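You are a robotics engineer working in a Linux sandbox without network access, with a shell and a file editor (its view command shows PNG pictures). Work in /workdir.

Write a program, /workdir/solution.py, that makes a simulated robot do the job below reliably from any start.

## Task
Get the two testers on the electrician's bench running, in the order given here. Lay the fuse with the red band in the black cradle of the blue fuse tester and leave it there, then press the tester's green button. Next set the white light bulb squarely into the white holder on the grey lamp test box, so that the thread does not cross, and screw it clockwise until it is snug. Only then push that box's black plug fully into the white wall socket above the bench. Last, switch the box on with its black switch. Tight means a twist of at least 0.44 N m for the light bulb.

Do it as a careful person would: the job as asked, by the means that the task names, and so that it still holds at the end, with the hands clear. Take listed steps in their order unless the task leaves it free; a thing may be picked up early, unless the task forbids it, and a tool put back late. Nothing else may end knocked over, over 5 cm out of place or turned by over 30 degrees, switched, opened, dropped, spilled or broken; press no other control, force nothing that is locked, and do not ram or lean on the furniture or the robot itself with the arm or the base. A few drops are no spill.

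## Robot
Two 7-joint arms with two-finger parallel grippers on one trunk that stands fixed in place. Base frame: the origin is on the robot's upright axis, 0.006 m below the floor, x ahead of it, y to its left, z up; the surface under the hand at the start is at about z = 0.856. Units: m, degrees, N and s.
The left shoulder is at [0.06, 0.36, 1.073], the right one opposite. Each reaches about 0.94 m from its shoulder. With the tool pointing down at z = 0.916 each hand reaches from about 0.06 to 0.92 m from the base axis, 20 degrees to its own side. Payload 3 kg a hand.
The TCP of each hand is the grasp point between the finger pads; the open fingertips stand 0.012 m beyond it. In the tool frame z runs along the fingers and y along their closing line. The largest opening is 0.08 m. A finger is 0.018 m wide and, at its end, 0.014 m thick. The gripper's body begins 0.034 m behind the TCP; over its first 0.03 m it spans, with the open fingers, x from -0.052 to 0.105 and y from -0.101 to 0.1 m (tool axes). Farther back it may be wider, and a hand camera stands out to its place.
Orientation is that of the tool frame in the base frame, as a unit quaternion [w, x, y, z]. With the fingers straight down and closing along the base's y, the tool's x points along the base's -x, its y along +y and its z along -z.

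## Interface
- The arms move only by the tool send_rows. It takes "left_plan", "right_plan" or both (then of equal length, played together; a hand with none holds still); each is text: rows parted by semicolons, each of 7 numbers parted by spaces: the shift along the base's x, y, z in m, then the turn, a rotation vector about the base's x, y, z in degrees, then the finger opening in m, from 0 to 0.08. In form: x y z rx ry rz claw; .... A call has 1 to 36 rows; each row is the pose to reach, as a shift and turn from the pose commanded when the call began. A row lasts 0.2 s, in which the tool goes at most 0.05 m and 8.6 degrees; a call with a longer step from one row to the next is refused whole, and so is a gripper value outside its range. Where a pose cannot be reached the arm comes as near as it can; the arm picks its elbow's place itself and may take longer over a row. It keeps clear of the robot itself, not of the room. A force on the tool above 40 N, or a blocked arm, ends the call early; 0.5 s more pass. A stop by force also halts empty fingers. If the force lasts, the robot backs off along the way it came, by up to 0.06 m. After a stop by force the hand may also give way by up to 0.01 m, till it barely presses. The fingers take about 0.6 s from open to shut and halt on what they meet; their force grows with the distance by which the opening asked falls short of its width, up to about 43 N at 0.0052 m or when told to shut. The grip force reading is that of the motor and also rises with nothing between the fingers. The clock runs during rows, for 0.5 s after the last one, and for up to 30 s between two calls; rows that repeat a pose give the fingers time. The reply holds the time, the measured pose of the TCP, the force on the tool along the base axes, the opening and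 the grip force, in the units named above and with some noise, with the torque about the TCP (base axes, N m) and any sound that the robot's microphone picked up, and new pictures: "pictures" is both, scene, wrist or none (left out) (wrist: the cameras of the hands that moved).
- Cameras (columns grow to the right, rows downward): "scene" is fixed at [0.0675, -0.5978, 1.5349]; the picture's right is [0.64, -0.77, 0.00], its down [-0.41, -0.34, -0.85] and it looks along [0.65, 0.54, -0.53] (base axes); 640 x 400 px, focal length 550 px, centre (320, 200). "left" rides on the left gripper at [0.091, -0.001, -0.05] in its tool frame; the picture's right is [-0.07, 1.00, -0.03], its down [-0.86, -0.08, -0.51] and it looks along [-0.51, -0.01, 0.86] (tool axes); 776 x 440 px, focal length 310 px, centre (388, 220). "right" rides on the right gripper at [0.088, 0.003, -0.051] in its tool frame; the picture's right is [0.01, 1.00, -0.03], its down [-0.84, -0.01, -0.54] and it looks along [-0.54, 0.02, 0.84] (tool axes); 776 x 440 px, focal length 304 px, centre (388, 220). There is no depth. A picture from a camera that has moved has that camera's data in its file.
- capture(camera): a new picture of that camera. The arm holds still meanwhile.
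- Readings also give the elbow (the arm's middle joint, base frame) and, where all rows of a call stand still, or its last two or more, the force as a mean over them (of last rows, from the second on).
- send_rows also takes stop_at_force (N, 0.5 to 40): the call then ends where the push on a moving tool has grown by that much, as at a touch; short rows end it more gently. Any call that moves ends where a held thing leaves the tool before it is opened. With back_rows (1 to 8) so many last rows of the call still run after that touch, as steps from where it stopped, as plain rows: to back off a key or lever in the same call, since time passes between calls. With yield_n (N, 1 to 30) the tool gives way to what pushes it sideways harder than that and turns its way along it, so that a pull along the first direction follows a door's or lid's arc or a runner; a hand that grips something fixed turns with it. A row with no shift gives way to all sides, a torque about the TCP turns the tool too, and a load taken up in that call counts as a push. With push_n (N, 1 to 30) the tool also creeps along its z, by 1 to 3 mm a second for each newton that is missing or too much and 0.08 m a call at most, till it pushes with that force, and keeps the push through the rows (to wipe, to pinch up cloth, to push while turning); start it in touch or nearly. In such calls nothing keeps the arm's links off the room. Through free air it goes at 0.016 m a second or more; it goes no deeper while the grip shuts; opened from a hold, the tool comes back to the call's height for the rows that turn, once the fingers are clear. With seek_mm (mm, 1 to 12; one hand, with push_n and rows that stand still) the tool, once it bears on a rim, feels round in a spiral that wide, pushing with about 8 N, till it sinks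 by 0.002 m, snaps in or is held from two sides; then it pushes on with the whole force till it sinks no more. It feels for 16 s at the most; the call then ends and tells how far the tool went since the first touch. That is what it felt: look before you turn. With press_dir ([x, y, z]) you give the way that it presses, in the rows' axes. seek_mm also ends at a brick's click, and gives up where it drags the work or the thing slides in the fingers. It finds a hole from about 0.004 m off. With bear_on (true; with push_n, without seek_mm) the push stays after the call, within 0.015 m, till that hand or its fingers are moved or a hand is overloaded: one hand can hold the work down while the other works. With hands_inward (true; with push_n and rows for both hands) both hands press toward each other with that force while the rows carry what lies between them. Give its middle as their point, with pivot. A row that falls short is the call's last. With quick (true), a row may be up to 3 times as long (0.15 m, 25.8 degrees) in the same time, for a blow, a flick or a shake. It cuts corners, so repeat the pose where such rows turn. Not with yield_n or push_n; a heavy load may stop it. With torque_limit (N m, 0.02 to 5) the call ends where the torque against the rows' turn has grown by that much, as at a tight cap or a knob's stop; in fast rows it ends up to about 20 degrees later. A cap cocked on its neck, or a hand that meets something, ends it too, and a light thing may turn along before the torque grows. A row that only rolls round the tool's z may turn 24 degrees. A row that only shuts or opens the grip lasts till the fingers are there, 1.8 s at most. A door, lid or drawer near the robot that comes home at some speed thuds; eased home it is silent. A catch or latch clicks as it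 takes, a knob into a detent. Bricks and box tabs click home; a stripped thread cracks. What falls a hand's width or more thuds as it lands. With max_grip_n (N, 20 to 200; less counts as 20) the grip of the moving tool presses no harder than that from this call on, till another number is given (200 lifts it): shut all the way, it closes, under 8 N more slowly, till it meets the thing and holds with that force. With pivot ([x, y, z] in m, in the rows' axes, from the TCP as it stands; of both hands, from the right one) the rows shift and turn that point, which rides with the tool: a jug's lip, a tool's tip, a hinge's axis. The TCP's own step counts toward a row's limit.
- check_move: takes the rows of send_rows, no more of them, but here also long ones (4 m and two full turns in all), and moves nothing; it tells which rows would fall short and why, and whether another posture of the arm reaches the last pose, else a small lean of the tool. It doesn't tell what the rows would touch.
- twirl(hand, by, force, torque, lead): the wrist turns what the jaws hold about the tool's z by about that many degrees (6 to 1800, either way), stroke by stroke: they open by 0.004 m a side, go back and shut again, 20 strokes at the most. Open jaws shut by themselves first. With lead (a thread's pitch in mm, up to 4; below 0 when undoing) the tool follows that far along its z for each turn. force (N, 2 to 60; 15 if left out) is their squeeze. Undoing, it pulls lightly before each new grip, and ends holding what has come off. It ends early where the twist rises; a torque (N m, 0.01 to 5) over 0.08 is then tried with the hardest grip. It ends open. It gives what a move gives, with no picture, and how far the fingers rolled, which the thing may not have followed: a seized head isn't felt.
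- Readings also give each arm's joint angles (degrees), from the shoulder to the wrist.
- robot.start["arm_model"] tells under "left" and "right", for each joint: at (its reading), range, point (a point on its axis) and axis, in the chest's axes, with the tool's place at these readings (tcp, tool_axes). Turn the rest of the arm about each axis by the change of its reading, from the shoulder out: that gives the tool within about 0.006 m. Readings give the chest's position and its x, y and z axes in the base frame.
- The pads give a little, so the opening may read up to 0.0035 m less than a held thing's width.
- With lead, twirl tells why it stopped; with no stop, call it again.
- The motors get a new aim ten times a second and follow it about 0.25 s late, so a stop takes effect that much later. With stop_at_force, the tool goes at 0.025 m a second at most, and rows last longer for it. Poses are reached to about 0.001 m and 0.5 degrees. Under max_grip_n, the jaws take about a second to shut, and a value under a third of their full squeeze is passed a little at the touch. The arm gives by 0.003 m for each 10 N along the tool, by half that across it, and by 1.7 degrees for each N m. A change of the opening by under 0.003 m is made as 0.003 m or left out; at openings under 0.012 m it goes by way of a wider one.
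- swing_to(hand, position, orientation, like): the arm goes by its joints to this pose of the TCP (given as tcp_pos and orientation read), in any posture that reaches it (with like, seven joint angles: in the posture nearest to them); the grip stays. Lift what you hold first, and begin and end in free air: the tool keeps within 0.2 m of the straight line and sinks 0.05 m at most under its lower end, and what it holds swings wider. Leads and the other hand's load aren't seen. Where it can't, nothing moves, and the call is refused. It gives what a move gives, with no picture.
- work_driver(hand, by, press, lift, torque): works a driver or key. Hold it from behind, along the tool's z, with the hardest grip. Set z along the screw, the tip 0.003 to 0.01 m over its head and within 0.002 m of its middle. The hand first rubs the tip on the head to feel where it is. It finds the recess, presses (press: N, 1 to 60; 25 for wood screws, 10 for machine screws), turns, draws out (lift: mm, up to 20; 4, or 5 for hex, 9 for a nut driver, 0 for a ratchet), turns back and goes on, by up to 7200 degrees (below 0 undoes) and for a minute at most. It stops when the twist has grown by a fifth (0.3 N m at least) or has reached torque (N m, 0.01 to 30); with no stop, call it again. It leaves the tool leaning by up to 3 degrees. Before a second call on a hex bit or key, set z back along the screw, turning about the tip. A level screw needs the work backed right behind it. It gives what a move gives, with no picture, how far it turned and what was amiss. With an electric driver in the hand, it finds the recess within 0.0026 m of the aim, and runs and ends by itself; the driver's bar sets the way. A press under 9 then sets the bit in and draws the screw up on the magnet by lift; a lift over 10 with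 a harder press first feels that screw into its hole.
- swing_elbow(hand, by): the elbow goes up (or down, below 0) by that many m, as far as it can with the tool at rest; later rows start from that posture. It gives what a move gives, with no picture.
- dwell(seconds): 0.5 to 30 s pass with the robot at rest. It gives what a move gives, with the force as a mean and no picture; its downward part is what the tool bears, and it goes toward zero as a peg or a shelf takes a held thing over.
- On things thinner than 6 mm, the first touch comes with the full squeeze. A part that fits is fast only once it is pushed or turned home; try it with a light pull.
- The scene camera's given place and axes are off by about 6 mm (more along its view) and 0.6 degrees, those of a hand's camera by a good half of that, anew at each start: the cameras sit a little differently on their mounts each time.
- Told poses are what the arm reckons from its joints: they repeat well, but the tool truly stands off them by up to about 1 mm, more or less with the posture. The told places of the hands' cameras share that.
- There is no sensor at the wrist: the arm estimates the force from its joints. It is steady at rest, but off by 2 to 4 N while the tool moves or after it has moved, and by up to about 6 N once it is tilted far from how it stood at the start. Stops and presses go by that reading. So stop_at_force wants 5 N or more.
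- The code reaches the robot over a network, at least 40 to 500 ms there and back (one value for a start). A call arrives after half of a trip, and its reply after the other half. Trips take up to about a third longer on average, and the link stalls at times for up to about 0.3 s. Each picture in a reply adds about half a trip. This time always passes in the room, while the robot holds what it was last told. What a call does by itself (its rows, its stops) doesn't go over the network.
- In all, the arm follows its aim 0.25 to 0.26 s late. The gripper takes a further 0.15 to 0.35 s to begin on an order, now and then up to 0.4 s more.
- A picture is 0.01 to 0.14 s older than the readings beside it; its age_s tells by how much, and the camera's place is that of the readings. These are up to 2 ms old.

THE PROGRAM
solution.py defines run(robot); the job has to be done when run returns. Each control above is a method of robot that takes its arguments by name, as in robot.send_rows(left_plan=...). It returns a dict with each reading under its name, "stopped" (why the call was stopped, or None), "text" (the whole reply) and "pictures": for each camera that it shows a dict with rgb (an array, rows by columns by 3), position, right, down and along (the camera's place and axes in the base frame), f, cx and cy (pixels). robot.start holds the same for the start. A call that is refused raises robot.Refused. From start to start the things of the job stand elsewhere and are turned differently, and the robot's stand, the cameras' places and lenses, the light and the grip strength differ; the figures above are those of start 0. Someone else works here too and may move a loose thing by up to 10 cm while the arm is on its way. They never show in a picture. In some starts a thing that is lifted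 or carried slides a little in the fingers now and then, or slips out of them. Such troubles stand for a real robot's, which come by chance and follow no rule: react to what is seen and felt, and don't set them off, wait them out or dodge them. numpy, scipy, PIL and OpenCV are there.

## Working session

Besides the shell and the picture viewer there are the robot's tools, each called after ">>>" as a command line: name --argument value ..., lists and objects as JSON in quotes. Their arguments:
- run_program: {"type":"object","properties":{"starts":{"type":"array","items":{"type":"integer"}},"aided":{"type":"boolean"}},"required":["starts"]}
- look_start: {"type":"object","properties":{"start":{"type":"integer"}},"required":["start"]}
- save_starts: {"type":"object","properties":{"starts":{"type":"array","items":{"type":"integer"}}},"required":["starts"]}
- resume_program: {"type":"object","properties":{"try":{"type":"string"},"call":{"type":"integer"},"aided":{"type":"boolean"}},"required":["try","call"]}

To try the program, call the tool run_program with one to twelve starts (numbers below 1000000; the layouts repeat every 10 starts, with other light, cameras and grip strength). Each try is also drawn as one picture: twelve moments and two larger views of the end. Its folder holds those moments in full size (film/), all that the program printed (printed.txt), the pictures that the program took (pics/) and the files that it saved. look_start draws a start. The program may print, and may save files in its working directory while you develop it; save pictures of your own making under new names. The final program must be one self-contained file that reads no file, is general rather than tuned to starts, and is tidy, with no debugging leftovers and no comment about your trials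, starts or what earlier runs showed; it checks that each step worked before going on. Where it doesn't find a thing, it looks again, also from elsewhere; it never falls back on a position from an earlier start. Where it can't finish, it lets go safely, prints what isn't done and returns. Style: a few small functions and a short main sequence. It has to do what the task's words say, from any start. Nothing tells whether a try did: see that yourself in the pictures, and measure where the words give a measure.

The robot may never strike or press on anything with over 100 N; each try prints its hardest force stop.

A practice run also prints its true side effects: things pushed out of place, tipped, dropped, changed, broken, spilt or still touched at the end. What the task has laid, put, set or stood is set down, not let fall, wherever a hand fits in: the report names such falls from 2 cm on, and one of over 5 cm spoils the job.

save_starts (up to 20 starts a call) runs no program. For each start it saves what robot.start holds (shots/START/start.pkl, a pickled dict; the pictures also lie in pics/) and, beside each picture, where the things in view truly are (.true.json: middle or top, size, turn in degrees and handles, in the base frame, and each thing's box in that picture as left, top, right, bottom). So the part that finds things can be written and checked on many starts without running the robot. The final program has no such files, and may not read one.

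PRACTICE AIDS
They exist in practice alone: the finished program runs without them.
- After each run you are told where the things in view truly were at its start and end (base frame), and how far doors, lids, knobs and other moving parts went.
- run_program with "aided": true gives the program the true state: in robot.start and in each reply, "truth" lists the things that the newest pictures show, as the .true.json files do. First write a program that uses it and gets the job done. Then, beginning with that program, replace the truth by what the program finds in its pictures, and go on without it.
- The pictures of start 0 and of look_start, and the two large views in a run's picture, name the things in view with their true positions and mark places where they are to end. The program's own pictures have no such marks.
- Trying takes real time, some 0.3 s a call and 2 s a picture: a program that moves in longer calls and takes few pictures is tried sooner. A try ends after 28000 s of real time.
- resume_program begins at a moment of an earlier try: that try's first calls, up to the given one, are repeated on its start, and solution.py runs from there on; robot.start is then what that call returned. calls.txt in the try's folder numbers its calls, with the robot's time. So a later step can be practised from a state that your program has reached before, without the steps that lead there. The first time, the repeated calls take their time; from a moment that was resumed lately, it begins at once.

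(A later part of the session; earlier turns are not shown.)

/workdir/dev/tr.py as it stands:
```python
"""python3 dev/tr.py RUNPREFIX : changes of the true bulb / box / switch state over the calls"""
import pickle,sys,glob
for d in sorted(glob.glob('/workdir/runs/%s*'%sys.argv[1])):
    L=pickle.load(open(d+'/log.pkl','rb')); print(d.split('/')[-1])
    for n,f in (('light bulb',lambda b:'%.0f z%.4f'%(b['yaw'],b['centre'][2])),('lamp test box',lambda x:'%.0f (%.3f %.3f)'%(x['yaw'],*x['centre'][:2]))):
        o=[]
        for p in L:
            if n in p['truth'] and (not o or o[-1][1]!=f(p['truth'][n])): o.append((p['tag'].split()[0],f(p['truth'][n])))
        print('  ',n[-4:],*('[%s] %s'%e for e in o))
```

>>> run_program --starts '[8,3]' --aided true

```text
start 8: the program ran to its end; ended at 731 s after 319 calls; force stops 0; side effects: none; picture: runs/027_start8/film.png
truly, at the start (base frame, m): red fuse middle [0.394, 0.106, 0.864], turned -7.0 degrees; fuse cradle top [0.51, 0.194, 0.897], turned -90.0 degrees; fuse test button middle [0.595, 0.148, 0.901], slid to -0.0 (shut 0.0, open 0.004); lamp test box middle [0.782, -0.413, 0.903], turned 8.0 degrees; lamp test box plug middle [0.891, -0.282, 0.877], turned 113.0 degrees; lamp test box socket middle [0.922, -0.467, 1.025], turned -92.0 degrees; pins drawer middle [0.846, -0.064, 1.377], slid to 0.0253 (shut 0.0, open 0.128); couplers drawer middle [0.85, 0.036, 1.247], slid to 0.0251 (shut 0.0, open 0.128)
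truly, at the end (base frame, m): red fuse middle [0.394, 0.106, 0.864], turned -7.0 degrees; fuse cradle top [0.51, 0.194, 0.897], turned -90.0 degrees; fuse test button middle [0.595, 0.148, 0.901], slid to -0.0 (shut 0.0, open 0.004); lamp test box middle [0.769, -0.316, 0.903], turned -144.0 degrees; lamp test box plug middle [0.834, -0.42, 0.876], turned 24.0 degrees; lamp test box socket middle [0.922, -0.467, 1.025], turned -92.0 degrees; lamp test switch middle [0.681, -0.278, 0.885], turned to -0.0 degrees (shut 0.0, open 50.0); double socket plate middle [0.429, -0.349, 0.869], turned -93.0 degrees; double socket plate middle [0.43, -0.348, 0.86], turned -96.0 degrees; double socket plate middle [0.531, -0.353, 0.869], turned -90.0 degrees; cable connector middle [0.454, -0.585, 0.865], turned -2.0 degrees; voltage pen middle [0.537, 0.414, 0.864], turned -82.0 degrees; double socket plate middle [0.529, -0.351, 0.86], turned -94.0 degrees; cable connector middle [0.43, -0.628, 0.865], turned 97.0 degrees; cable connector middle [0.495, -0.589, 0.865], turned -61.0 degrees
truly, parts that move: fuse test button slides from 0 (shut) to 4 (open) mm: -0 at the start, -0 to -0 on the way, -0 at the end; pins drawer slides from 0 (shut) to 128 (open) mm: 25.3 at the start, 25.3 to 25.3 on the way, 25.3 at the end; couplers drawer slides from 0 (shut) to 128 (open) mm: 25.1 at the start, 25.1 to 25.1 on the way, 25.1 at the end; lamp test switch turns from 0 (shut) to 50 (open) degrees: -0 at the start, -0 to -0 on the way, -0 at the end; lock rings drawer slides from 0 (shut) to 128 (open) mm: 25.3 at the start, 25.3 to 25.3 on the way, 25.3 at the end; markers drawer slides from 0 (shut) to 128 (open) mm: 25.4 at the start, 25.4 to 25.4 on the way, 25.4 at the end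; crimps drawer slides from 0 (shut) to 128 (open) mm: 0 at the start, 0 to 0 on the way, 0 at the end; saddles drawer slides from 0 (shut) to 128 (open) mm: -0 at the start, -0 to -0 on the way, -0 at the end
Not done, as the right hand finds no clear way: plug in, switch on

start 3: the program ran to its end; ended at 782 s after 401 calls; force stops 1, the hardest at 44 N; side effects: none; picture: runs/027_start3/film.png
truly, at the start (base frame, m): red fuse middle [0.545, -0.101, 0.864], turned -105.0 degrees; fuse cradle top [0.383, 0.004, 0.896], turned -95.0 degrees; fuse test button middle [0.464, -0.049, 0.9], slid to -0.0 (shut 0.0, open 0.004); lamp test box middle [0.656, -0.464, 0.902], turned -4.0 degrees; lamp test box plug middle [0.735, -0.589, 0.876], turned 113.0 degrees; lamp test box socket middle [0.774, -0.659, 1.025], turned -93.0 degrees; lamp test switch middle [0.7, -0.55, 0.884], turned to -0.0 degrees (shut 0.0, open 50.0); clips drawer middle [0.695, -0.454, 1.442], slid to 0.0253 (shut 0.0, open 0.128); glands drawer middle [0.701, -0.354, 1.442], slid to 0.0254 (shut 0.0, open 0.128); earths drawer middle [0.721, -0.455, 1.377], slid to 0.0 (shut 0.0, open 0.128); saddles drawer middle [0.721, -0.455, 1.312], slid to -0.0 (shut 0.0, open 0.128); studs drawer middle [0.726, -0.355, 1.377], slid to 0.0 (shut 0.0, open 0.128); crimps drawer middle [0.726, -0.355, 1.312], slid to 0.0 (shut 0.0, open 0.128); crimps packet middle [0.729, -0.355, 1.31], turned -93.0 degrees; markers drawer middle [0.721, -0.455, 1.247], slid to -0.0 (shut 0.0, open 0.128); pins drawer middle [0.707, -0.254, 1.377], slid to 0.0252 (shut 0.0, open 0.128)
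truly, at the end (base frame, m): red fuse middle [0.545, -0.101, 0.864], turned -105.0 degrees; fuse cradle top [0.383, 0.004, 0.896], turned -95.0 degrees; fuse test button middle [0.464, -0.049, 0.9], slid to -0.0 (shut 0.0, open 0.004); lamp test box middle [0.609, -0.457, 0.902], turned -36.0 degrees; lamp test box plug middle [0.76, -0.658, 1.025], turned -93.0 degrees; lamp test box socket middle [0.774, -0.659, 1.025], turned -93.0 degrees; lamp test switch middle [0.601, -0.553, 0.896], turned to 50.0 degrees (shut 0.0, open 50.0); light bulb middle [0.577, -0.433, 0.981], turned 97.0 degrees; markers drawer middle [0.721, -0.455, 1.247], slid to -0.0 (shut 0.0, open 0.128); saddles drawer middle [0.721, -0.455, 1.312], slid to -0.0 (shut 0.0, open 0.128); single back box middle [0.38, -0.367, 0.872], turned -88.0 degrees; single back box middle [0.288, -0.36, 0.872], turned -91.0 degrees; lock rings drawer middle [0.726, -0.355, 1.247], slid to 0.0 (shut 0.0, open 0.128); markers packet middle [0.734, -0.45, 1.245], turned -80.0 degrees; crimps drawer middle [0.726, -0.355, 1.312], slid to 0.0 (shut 0.0, open 0.128); crimps packet middle [0.729, -0.355, 1.31], turned -93.0 degrees
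truly, parts that move: fuse test button slides from 0 (shut) to 4 (open) mm: -0 at the start, -0 to -0 on the way, -0 at the end; lamp test switch turns from 0 (shut) to 50 (open) degrees: -0 at the start, -0 to 50 on the way, 50 at the end; clips drawer slides from 0 (shut) to 128 (open) mm: 25.3 at the start, 25.3 to 25.3 on the way, 25.3 at the end; glands drawer slides from 0 (shut) to 128 (open) mm: 25.4 at the start, 25.4 to 25.4 on the way, 25.4 at the end; earths drawer slides from 0 (shut) to 128 (open) mm: 0 at the start, 0 to 0 on the way, 0 at the end; saddles drawer slides from 0 (shut) to 128 (open) mm: -0 at the start, -0 to -0 on the way, -0 at the end; studs drawer slides from 0 (shut) to 128 (open) mm: 0 at the start, 0 to 0 on the way, 0 at the end; crimps drawer slides from 0 (shut) to 128 (open) mm: 0 at the start, 0 to 0 on the way, 0 at the end
```

```bash
cd /workdir && A='## make_room' W=135 dev/lg 027 | grep -v "confirm\|glows" | uniq | head -200; python3 dev/tr.py 027
```

```text
=== 027_start3
## make_room_at_the_box call 28 cpu 19
#5 [37] fit box sup 0.73 ev 207 err [-1.3 0.1 0.5] yaw -4 tilt 0.0 (true -4 0)
# chose of 528 cost 0.6 -4/20/-0.3 -> -11/20/-0.3 gap 18 open 0.060
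#7 [45] held box sup 0.59 ev 46 err [2.7 -0.4 1.8] yaw -4 tilt 3.5 (true -4 3)
# slide [-0.8 0.5 1.1] [-0.2 3.4 -0.4] w 0.04
# chose of 24 cost 0.1 -5/20/-0.3 -> -11/23/-0.4 gap 42 open 0.050
## set_down call 48 cpu 46
!49 r t 120.0 [0.6025, -0.4435, 0.9453] F [-0.5, 0.0, -7.5] M [0.66, 0.04, -0.06] w 0.04 {'force': 6} 
#8 [66] fit box sup 0.70 ev 276 err [-0.8 0.2 1.] yaw -11 tilt 0.0 (true -11 0)
## fit_the_bulb call 66 cpu 50
#9 [74] fit box sup 0.69 ev 184 err [-1. -0. 0.7] yaw -11 tilt 0.0 (true -11 0)
#10 [82] fit bulb sup 0.66 ev 120 err [0.6 -1.4 0.9] yaw 85 tilt 0.7 (true -3 0)
# chose of 2160 cost 3.0 -60/40/-0.6 -> -65/40/-0.6 gap 22 open 0.080
#12 [88] held bulb sup 0.71 ev 43 err [0.8 -3.3 -0.9] yaw -0 tilt 0.2 (true -3 1)
# slide [-0.9 0.2 0.5] [0.4 -0.3 -0.3] w 0.0571
# chose of 36 cost 2.0 -29/40/-0.6 -> -64/40/-0.6 gap 23 open 0.067
#13 [95] held bulb sup 0.57 ev 28 err [1.7 -1.4 -0.8] yaw 30 tilt 0.3 (true 27 0)
# slide [0.2 -0.2 0.8] [0.1 -0.1 -0.1] w 0.0571
!97 r t 200.7 [0.603, -0.4432, 1.0089] F [1.2, 0.0, -1.0] M [0.45, -0.24, -0.33] w 0.0571 {'force': 6} 
# twisted 35
!136 r t 288.7 [0.6043, -0.4419, 1.0077] F [-3.5, -1.0, 1.1] M [0.36, -0.04, -0.34] w 0.0571 {'torque_limit': 0.68} 
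# twisted 22
!141 r t 296.0 [0.6062, -0.4431, 1.008] F [-4.4, -0.9, 4.2] M [0.2, 0.13, -0.37] w 0.0574 {'torque_limit': 0.68} 
# twisted 3
## plug_in call 144 cpu 55
#15 [169] fit plug sup 0.62 ev 104 err [-0.2 -0.1 -0.] yaw 108 tilt 11.0 (true 108 11)
# chose of 144 cost 4.1 77/9/0.0 -> -13/96/0.6 gap 5 open 0.068
#17 [186] held plug sup 0.49 ev 10 err [-5.8 16.3 8.4] yaw 104 tilt 17.1 (true 130 27)
# slide [0.7 3.9 -7.6] [-3.4 19.5 3.8] w 0.049
#! FAILED the right hand finds no clear way
#18 [187] held plug sup 0.57 ev 13 err [-8.3 19.1 11.4] yaw 103 tilt 20.3 (true 130 27)
# slide [3.5 1. -2.5] [-2.5 1.9 1.3] w 0.049
#! FAILED the right hand finds no clear way
## set_down call 187 cpu 61
!188 r t 390.1 [0.7126, -0.5836, 0.8877] F [0.1, 0.1, 0.5] M [0.05, 0.02, -0.25] w 0.0487 {'force': 6} 
## plug_in call 190 cpu 61
#19 [201] fit plug sup 0.74 ev 122 err [-0.7 1. 0.1] yaw 110 tilt 6.8 (true 110 6)
# chose of 828 cost 2.9 40/25/0.4 -> 36/31/0.5 gap 8 open 0.054
#21 [217] held plug sup 0.62 ev 37 err [0.8 0.4 -1.3] yaw 113 tilt 5.7 (true 113 9)
# slide [2.3 -0.2 1.7] [3.8 1.7 -1.6] w 0.0362
# chose of 36 cost 0.1 40/25/0.4 -> 29/28/0.5 gap 20 open 0.046
## set_down call 221 cpu 80
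!222 r t 463.2 [0.6461, -0.6708, 0.896] F [1.1, -0.5, -0.5] M [0.31, 0.05, -0.16] w 0.0362 {'force': 6} 
#22 [239] fit plug sup 0.68 ev 155 err [-1.5 0.9 0.3] yaw 132 tilt 45.3 (true 129 45)
#23 [268] fit plug sup 0.68 ev 155 err [-1.5 1.1 0.1] yaw 131 tilt 45.1 (true 129 45)
# chose of 312 cost 2.9 44/35/-0.6 -> -5/100/1.0 gap 5 open 0.054
#25 [277] held plug sup 0.59 ev 25 err [-0.8 0.6 -0.7] yaw 131 tilt 45.0 (true 129 45)
# slide [-0.2 -0. 0.1] [0.1 0. -0.2] w 0.0354
# chose of 24 cost 1.7 44/35/-0.6 -> -5/100/1.0 gap 22 open 0.045
#26 [301] held plug sup 0.65 ev 30 err [0.3 -0.6 0.5] yaw -93 tilt 90.8 (true -93 90)
# slide [0.3 0.8 0.1] [2. 0.6 -0.2] w 0.0357
!303 r t 604.7 [0.7398, -0.6566, 1.0248] F [-5.9, 1.9, 2.2] M [0.61, -0.31, -0.73] w 0.0354 {'force': 36} snap 
#28 [323] fit plug sup 0.65 ev 140 err [-1.1 -0.1 -0.1] yaw -95 tilt 89.8 (true -93 90)
## switch_on call 323 cpu 98
#29 [341] fit box sup 0.51 ev 89 err [-0.9 0.5 0.7] yaw -28 tilt 0.0 (true -28 0)
# chose of 54 cost 0.1 62/45/0.7 -> 62/9/0.2 gap 17 open 0.030
!350 r t 693.3 [0.6231, -0.5838, 0.8949] F [1.0, -1.5, -0.7] M [0.07, 0.08, -0.23] w 0.0287 click 
#! FAILED the bulb does not light
## switch_on call 362 cpu 103
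#30 [379] fit box sup 0.52 ev 93 err [-1.6 0.2 0.5] yaw -36 tilt 0.0 (true -36 0)
# chose of 54 cost 0.1 54/45/0.7 -> 54/9/0.2 gap 16 open 0.030
cpu 105 pictures 60
=== 027_start8
## make_room_at_the_box call 29 cpu 20
#5 [39] fit box sup 0.67 ev 154 err [-0.9 1.2 -1.3] yaw 8 tilt 0.0 (true 8 0)
# chose of 1056 cost 0.1 8/0/-0.0 -> -6/0/-0.0 gap 46 open 0.060
#7 [47] held box sup 0.71 ev 77 err [4. 1.3 3.] yaw 8 tilt 5.3 (true 7 5)
# slide [-0.5 0.8 1.2] [-0.1 4.8 0.5] w 0.0399
# chose of 24 cost 0.1 8/0/0.0 -> -7/5/-0.1 gap 46 open 0.050
## set_down call 50 cpu 47
!51 r t 126.4 [0.7422, -0.4205, 0.9478] F [-2.2, 1.0, -7.2] M [0.23, 0.0, 0.14] w 0.0397 {'force': 6} 
#8 [64] fit box sup 0.79 ev 314 err [0.2 1.9 -0.6] yaw 0 tilt 0.0 (true 0 0)
# chose of 1008 cost 0.1 -30/0/-0.0 -> -36/0/-0.0 gap 48 open 0.060
#10 [74] held box sup 0.82 ev 101 err [3.1 -0.3 2.8] yaw 1 tilt 4.6 (true 1 5)
# slide [-1. 1.3 1.2] [-0.2 4.4 -1.1] w 0.0399
# chose of 24 cost 0.1 -30/0/0.0 -> -38/4/-0.1 gap 37 open 0.050
## set_down call 77 cpu 76
!78 r t 194.6 [0.7404, -0.4204, 0.9456] F [-1.8, 1.2, -4.6] M [-0.25, 0.14, 0.35] w 0.0399 {'force': 6} 
#11 [92] fit box sup 0.80 ev 325 err [-0.1 1. -0.7] yaw -2 tilt 0.0 (true -3 0)
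#12 [100] fit plug sup 0.69 ev 158 err [0.7 1. -1.] yaw 125 tilt 43.8 (true 125 44)
#! FAILED the right hand finds no clear way
#13 [110] fit plug sup 0.73 ev 173 err [0.6 1.6 -1.3] yaw 126 tilt 44.2 (true 125 44)
#! FAILED the right hand finds no clear way
#14 [118] fit box sup 0.72 ev 174 err [-1.1 0.7 -0.7] yaw -2 tilt 0.0 (true -3 0)
#15 [124] fit box sup 0.68 ev 152 err [-1.1 1. -0.5] yaw -2 tilt 0.0 (true -3 0)
#16 [139] fit plug sup 0.67 ev 148 err [-0.2 1.7 -0.8] yaw 126 tilt 43.9 (true 125 44)
# chose of 546 cost 1.1 88/40/-0.6 -> -47/40/-0.6 gap 12 open 0.060
#18 [151] held box sup 0.29 ev -5 err [0.2 -2.9 1.1] yaw -1 tilt 1.1 (true -2 1)
# slide [2.9 1.2 -4.5] [-0.2 0.5 -0.2] w 0.0399
# chose of 13 cost 0.1 90/40/-0.6 -> -48/40/-0.6 gap 12 open 0.050
## set_down call 161 cpu 145
!162 r t 369.4 [0.8009, -0.2948, 0.9516] F [0.5, 0.0, -10.6] M [0.28, -0.02, -0.11] w 0.0397 {'force': 6} 
#19 [177] fit box sup 0.84 ev 310 err [-0.6 1.4 -0.6] yaw -130 tilt 0.0 (true -130 0)
# chose of 256 cost 1.1 -10/40/-0.6 -> -17/40/-0.6 gap 48 open 0.060
#21 [187] held box sup 0.35 ev 3 err [-5.3 1.3 0.5] yaw -132 tilt 1.8 (true -129 2)
# slide [2.1 0. -1.8] [2.1 -2.1 1.9] w 0.0399
# chose of 16 cost 0.1 -9/40/-0.6 -> -14/38/-0.6 gap 40 open 0.050
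## set_down call 189 cpu 182
!190 r t 445.0 [0.8008, -0.291, 0.9444] F [0.3, 2.3, -5.1] M [-0.01, 0.48, -0.21] w 0.0399 {'force': 6} 
#22 [202] fit box sup 0.82 ev 301 err [-0.8 1.5 -0.5] yaw -131 tilt 0.0 (true -131 0)
## fit_the_bulb call 202 cpu 186
#23 [214] fit box sup 0.79 ev 191 err [-0.5 1.7 -0.4] yaw -131 tilt 0.0 (true -131 0)
#24 [223] fit bulb sup 0.59 ev 98 err [0.3 1.4 -1.1] yaw 88 tilt 0.3 (true -2 0)
# chose of 2016 cost 2.1 60/50/-0.8 -> -10/50/-0.8 gap 8 open 0.080
#26 [232] held bulb sup 0.55 ev 29 err [-0.3 0.7 0.] yaw -0 tilt 0.1 (true -1 0)
# slide [-0. 0.5 0.6] [-0. -0.3 0.] w 0.0575
# chose of 36 cost 0.9 60/50/-0.8 -> -10/50/-0.8 gap 7 open 0.068
#27 [240] held bulb sup 0.44 ev 15 err [-1. 0.9 0.8] yaw -0 tilt 0.5 (true -1 0)
# slide [0.5 -0. -0.9] [0.2 -0.3 -0.2] w 0.0575
!242 r t 529.7 [0.8019, -0.2914, 1.011] F [1.0, 0.0, 1.5] M [0.34, 0.13, 0.16] w 0.0573 {'force': 6} 
# twisted 70
# twisted 69
!266 r t 597.0 [0.8019, -0.2917, 1.0104] F [1.0, 2.2, 1.8] M [0.14, 0.04, -0.21] w 0.0584 {'torque_limit': 0.68} 
# twisted 1
## plug_in call 269 cpu 192
#29 [279] fit plug sup 0.46 ev 45 err [-0.9 1.4 0.5] yaw 24 tilt 47.0 (true 24 46)
#30 [288] fit plug sup 0.66 ev 117 err [-0.8 1.7 -0.4] yaw 24 tilt 46.8 (true 24 46)
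#! FAILED the right hand finds no clear way
## plug_in call 288 cpu 208
#31 [295] fit plug sup 0.67 ev 118 err [-0.7 1.7 -0.3] yaw 24 tilt 46.8 (true 24 46)
#! FAILED the right hand finds no clear way
## plug_in call 295 cpu 221
#32 [302] fit plug sup 0.66 ev 115 err [-0.8 1.8 -0.2] yaw 24 tilt 46.8 (true 24 46)
#! FAILED the right hand finds no clear way
## plug_in call 302 cpu 235
#33 [309] fit plug sup 0.67 ev 118 err [-0.8 1.8 -0.3] yaw 24 tilt 46.7 (true 24 46)
#! FAILED the right hand finds no clear way
## plug_in call 309 cpu 248
#34 [316] fit plug sup 0.64 ev 107 err [-0.9 1.5 -0.3] yaw 24 tilt 46.4 (true 24 46)
#! FAILED the right hand finds no clear way
cpu 260 pictures 71
027_start3
   bulb [8] -3 z0.9080 [88] -3 z0.9210 [95] 27 z1.0120 [155] 123 z0.9810 [186] 124 z0.9810 [301] 105 z0.9810 [358] 97 z0.9810
    box [0] -4 (0.656 -0.464) [45] -4 (0.654 -0.464) [55] -11 (0.643 -0.451) [155] -10 (0.651 -0.453) [186] -9 (0.650 -0.449) [301] -28 (0.625 -0.477) [358] -36 (0.610 -0.467) [395] -36 (0.609 -0.457)
027_start8
   bulb [18] -2 z0.9090 [232] -1 z0.9210 [240] -1 z1.0110 [274] 80 z0.9810
    box [0] 8 (0.782 -0.413) [47] 7 (0.778 -0.413) [56] 0 (0.782 -0.421) [74] 1 (0.780 -0.418) [84] -3 (0.781 -0.423) [151] -2 (0.778 -0.422) [170] -130 (0.776 -0.327) [187] -129 (0.778 -0.327) [195] -131 (0.776 -0.322) [274] -144 (0.769 -0.316)
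```

```bash
cd /workdir && wc -l dev/src/* && cat dev/src/e_steps.py
```

```text
  110 dev/src/a_head.py
  190 dev/src/b_vision.py
   92 dev/src/bb_things.py
  282 dev/src/c_arm.py
  349 dev/src/d_bench.py
  269 dev/src/e_steps.py
 1292 total
# ---------------------------------------------------------------- the steps

SNUG = 0.68  # N m: the twist that is asked for, and the noise of its reading on top


def find_the_bench(bench):
    """Draw both hands back, check their cameras and find the wall socket, from which the room is laid out."""
    def lookout(arm, y):
        return shift(y=y) @ rest_pose(arm) @ turn(*arm.random.uniform(-1, 1, 3) * (0, 5, 12))

    views = []
    for arm in (bench.idle, bench.arm):
        arm.move(lookout(arm, 0))
        arm.calibrate()
    for y in (-0.12, 0.05, 0.22):
        bench.arm.move(lookout(bench.arm, y))
        views.append(bench.arm.look())
    match = SOCKET.fit(views, SOCKET.guesses(views, shift(z=0.856), (0.6, -1), (1.2, 0.2)))
    if not match:
        raise Failed("the wall socket is nowhere to be seen")
    bench.frames[SOCKET], bench.ground = match.frame, raised(match.frame, -0.17)
    bench.notice([BOX, BULB, PLUG], views, place(bench.ground), 0.6)
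    bench.survey(BOX, BULB, PLUG)
    bench.ground = raised(bench.locate(SOCKET, 35, 3), -0.17)


def ways_to_cradle(bench, fuse):
    cradle = bench.frames[TESTER] @ CRADLE
    return [Option(10 * height, [raised(fuse, cradle[2, 3] + height - fuse[2, 3]),
                                 *(raised(cradle @ turn(z=end), up) for up in (height, 0.026, 0.009))])
            for end, height in product((0, 180), (0.03, 0.09))]


def lay_the_fuse(bench):
    def in_cradle():
        fuse = bench.locate(FUSE, beside=(BLUE_FUSE, YELLOW_FUSE))
        return np.all(np.abs(place(inverse(bench.frames[TESTER] @ CRADLE) @ fuse)) < (0.007, 0.011, 0.006))

    arm, errand = bench.use("left"), Errand(FUSE, FUSE_GRIPS, ways_to_cradle, 1)
    bench.locate(TESTER)
    if in_cradle():
        return
    make_way(bench, errand.plan, BULB, BULB_GRIPS, partial(open_places, thing=BULB))
    above, = errand.fetch(bench)
    insert(bench, TESTER, raised(above, -0.009), 6, 0.012)
    arm.move(raised(arm.aim, 0.001))
    let_go(bench)
    if not in_cradle():
        raise Failed("the fuse does not lie in the cradle")


def press_the_button(bench):
    if not press(bench, TESTER, UPRIGHT, [0], (10, 20, 32), "click"):
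        raise Failed("the button does not click")


def box_places(bench, frames):
    """Those frames in which the box stands freely and within its cord's reach of the socket."""
    spheres, blocks, home = BOX.surface(), bench.blocks(BOX, "bench"), bench.frames[SOCKET] @ PLUGGED
    cord = max(CORD_LENGTH, cord_span(bench.frames[BOX], home) + 0.01)
    return [box for box in frames if clearance(swept(spheres, [box]), blocks) > 0.01 and cord_span(box, home) < cord]


def plug_places(bench):
    box = bench.frames[BOX]
    cord = max(CORD_LENGTH, *(cord_span(box, end) for end in (bench.frames[PLUG], bench.frames[SOCKET] @ PLUGGED)))
    return [plug for plug in open_places(bench, PLUG, 0.14, 90) if cord_span(box, plug) < cord]


def ways_out(_, plug):
    return [Option(0, [plug @ shift(z=0.03)])]


def plan_plugging(bench):
    bench.frames[BULB] = bench.frames[BOX] @ HOLDER
    Errand(PLUG, PLUG_GRIPS, ways_to_socket, 1).plan(bench)


def plan_round_the_box(bench):
    """Plan to lift the plug, to reach the socket past the bulb and to work the switch."""
    box = bench.frames[BOX]
    Errand(PLUG, ALL_PLUG_GRIPS, ways_out).plan(bench)
    bench.frames.update({BULB: box @ HOLDER, PLUG: bench.frames[SOCKET] @ PLUGGED})
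    Errand(PLUG, SIDE_GRIPS, ways_out, lift=0).plan(bench)
    for spare in (0, 0.008):
        bench.frames[BOX] = bench.toward_wall(box, spare)
        bench.arm.choose(ways_to_switch(bench.frames[BOX]), bench.blocks(), margin=bench.margin, patience=0)


def free_the_plug(bench):
    bench.locate(PLUG, 10, 3)
    make_way(bench, plan_plugging, PLUG, ALL_PLUG_GRIPS, plug_places, 8)


def free_the_box(bench):
    """If need be, nudge the box from where it stood at first."""
    middle = bench.first_frames.setdefault(BOX, bench.locate(BOX)) @ shift(0.04)
    moves = sorted((move for move in lattice((-1, -1, -1), (1, 1, 1), 0.34) if length(move) < 1.1), key=length)
    frames = [middle @ shift(0.036 * x, 0.036 * y) @ turn(z=21 * z) @ shift(-0.04) for x, y, z in moves]
    make_way(bench, plan_round_the_box, BOX, BOX_GRIPS, partial(box_places, frames=frames))


def tow_the_plug(bench):
    """Turn the box round, so that its stiff cord draws the plug into the open before the socket."""
    def plan(imagined):
        imagined.frames[PLUG] = imagined.frames[BOX] @ towed
        plan_plugging(imagined)
        plan_round_the_box(imagined)

    box = bench.locate(BOX)
    plug = inverse(box) @ bench.locate(PLUG, 10, 3)
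    towed = stood(plug, place(plug) * (1, 1.3, 1), 0)
    spots = apply(bench.ground, [(x, y, 0.03) for x in (-0.11, -0.13, -0.09) for y in (-0.04, 0, -0.08)])
    frames = [stood(box, spot, more) @ pose(-place(towed))
              for more, spot in product(sorted(range(-165, 180, 15), key=abs), spots)]
    del bench.frames[PLUG]
    make_way(bench, plan, BOX, BOX_GRIPS, partial(box_places, frames=frames))
    bench.frames[PLUG] = bench.frames[BOX] @ towed


def make_room_at_the_box(bench):
    """Before the bulb stands in the way, shift the box and the plug if the hand could not work at them."""
    bench.use("right")
    for step in (free_the_box, free_the_plug, free_the_box, tow_the_plug, free_the_plug):
        persist(step, bench, 2)
        if {BOX, PLUG} <= set(bench.frames) and all(map(bench.allows, (plan_round_the_box, plan_plugging))):
            return


def ways_to_turn(_, bulb):
    return [Option(60 / stroke, [bulb, bulb @ turn(z=-stroke)]) for stroke in (70, 50, 35)]


def ways_to_holder(bench, bulb):
    seats = [stood(bulb, place(bench.frames[BOX] @ HOLDER), more) for more in range(-150, 181, 30)]
    return [Option(length(difference(bulb, seat)[1]) / 90 + way.cost,
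                   [raised(bulb, seat[2, 3] + 0.035 - bulb[2, 3]), raised(seat, 0.035), raised(seat, 0.028), *way.poses])
            for seat in seats for way in ways_to_turn(bench, seat)]


def twist(arm, start, end, press):
    """Grip the bulb, press it down and turn it toward a pose till it resists; return by how many degrees."""
    arm.move(start)
    arm.grip(0)
    arm.move(raised(start, -press))
    arm.play(line([arm.aim, raised(end, -press - 0.001)], degrees=2), torque_limit=SNUG)
    turned = length(difference(start, arm.tool)[1])
    arm.grip(0.074)
    return turned


def screw(bench, start, end):
    """Turn the bulb in strokes till it resists from the start of one. Pressing keeps the box from turning along."""
    for _ in range(20):
        turned = twist(bench.arm, start, end, 0.006 if bench.screwed else 0.001)
        bench.screwed += turned
        if turned < 7:
            break
    else:
        raise Failed("the bulb does not get snug")
    if bench.screwed < 140:
        while bench.screwed > -30:
            bench.screwed -= max(10, twist(bench.arm, end, start, -0.001))
        bench.screwed = 0
        raise Failed("the bulb's thread was crossed")


def fit_the_bulb(bench):
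    bench.locate(BOX)
    arm, bulb = bench.arm, bench.locate(BULB, 15)
    if bulb[2, 2] > 0.95:
        bench.frames[BULB] = pose(place(bulb))
    if bench.screwed:
        seat, end = Errand(BULB, BULB_GRIPS, ways_to_turn, 2, lift=0).fetch(bench)
    else:
        seat, end = Errand(BULB, BULB_GRIPS, ways_to_holder, 2).fetch(bench)
        insert(bench, BOX, seat, 6, 0.006)
    bulb = bench.frames[BULB] = pose(place(arm.aim @ inverse(arm.load[1])))
    arm.load = None
    screw(bench, arm.aim, bulb @ inverse(seat) @ end @ inverse(bulb) @ arm.aim)
    withdraw(bench, BULB)


def off_the_lever(bench, plug):
    """A plug beside the switch is first drawn away along the bench, or its cord might raise the lever."""
    lever = bench.frames[BOX] @ SWITCH
    if length(place(plug) - apply(lever, (0, -0.05, 0))) > 0.1:
        return plug
    return pose((*apply(lever, (0, -0.2, 0))[:2], plug[2, 3]), plug[:3, :3])


def ways_to_socket(bench, plug):
    home, plug = bench.frames[SOCKET] @ PLUGGED, off_the_lever(bench, plug)
    level, ways = home @ shift(z=0.09) @ turn(x=-35), []
    swivel = (heading(level[:, 0]) - heading(plug[:, 0])) % 360
    for (low, high), by, tilt in product(ways_up(bench, plug, (0.1, 0.17)), (swivel, swivel - 360), (0, 30)):
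        halfway = stood(plug, place(high + level) / 2, by / 2) @ turn(x=tilt)
        ways.append(Option(abs(by) / 180 + 5 * length(place(high - plug)),
                           [plug, low, high, halfway, level, home @ shift(z=0.035), home @ shift(z=0.005)]))
    return ways


def plug_in(bench):
    def proud():
        """By how much the plug stands out of the socket."""
        plug = inverse(bench.frames[SOCKET] @ PLUGGED) @ bench.locate(PLUG, 25, 3)
        return plug[2, 3] if length(place(plug)) < 0.02 else np.inf

    if proud() == np.inf:
        make_way(bench, plan_plugging, PLUG, ALL_PLUG_GRIPS, plug_places, 8)
        Errand(PLUG, PLUG_GRIPS, ways_to_socket, 1).fetch(bench)
        bench.arm.sounds = ""
        insert(bench, SOCKET, bench.frames[SOCKET] @ PLUGGED, 36, 0.009)
        let_go(bench)
    if "snap" not in bench.arm.sounds or proud() > 0.003:
        if proud() < np.inf:
            press(bench, PLUG, shift(z=0.012), (-20, 20), [38], "snap")
        if proud() > 0.003:
            raise Failed("the plug is not fully in")


def ways_to_switch(box):
    """Ways to pinch the lever and raise it by turning the hand about its pivot."""
    ways = []
    for pitch, roll, twist in product(range(15, 56, 5), (0, 180), (0, -15, 15)):
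        pinch = turn(x=25) @ shift(y=-0.025) @ turn(y=twist) @ turn(x=-25) @ lean(90, pitch, roll)
        poses = [pinch @ shift(z=-0.05), *(turn(x=-up) @ pinch for up in range(0, 37, 9))]
        ways.append(Option(abs(pitch - 40) / 40 + abs(twist) / 10, box @ SWITCH @ poses, 0.03))
    return ways


def switch_on(bench):
    def lit():
        bulb = place(bench.frames[BOX] @ HOLDER)
        return any(view.glows(bulb) for view in bench.look_at(bulb, 0.25, 20, 2, BULB))

    if lit():
        return
    way = bench.begin(ways_to_switch(bench.locate(BOX, 20)))
    bench.arm.feel(way.poses[1], 8)
    bench.arm.grip(0)
    bench.arm.move(*way.poses[2:], step=0.003, degrees=4)
    withdraw(bench)
    if not lit():
        raise Failed("the bulb does not light")


def persist(step, bench, attempts=5):
    """Try a step till it works; return what went wrong last if it never does."""
    for _ in range(attempts):
        try:
            recover(bench)
            return step(bench)
        except bench.mishaps as error:
            trouble = error
    return trouble


STEPS = [find_the_bench, lay_the_fuse, press_the_button, make_room_at_the_box, fit_the_bulb, plug_in, switch_on]


def run(robot):
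    bench = Bench(robot)
    for number, step in enumerate(STEPS):
        trouble = persist(step, bench)
        if trouble:
            print(f"Not done, as {trouble}:", ", ".join(left.__name__.replace("_", " ") for left in STEPS[number:]))
            break
    persist(Bench.park, bench)
```

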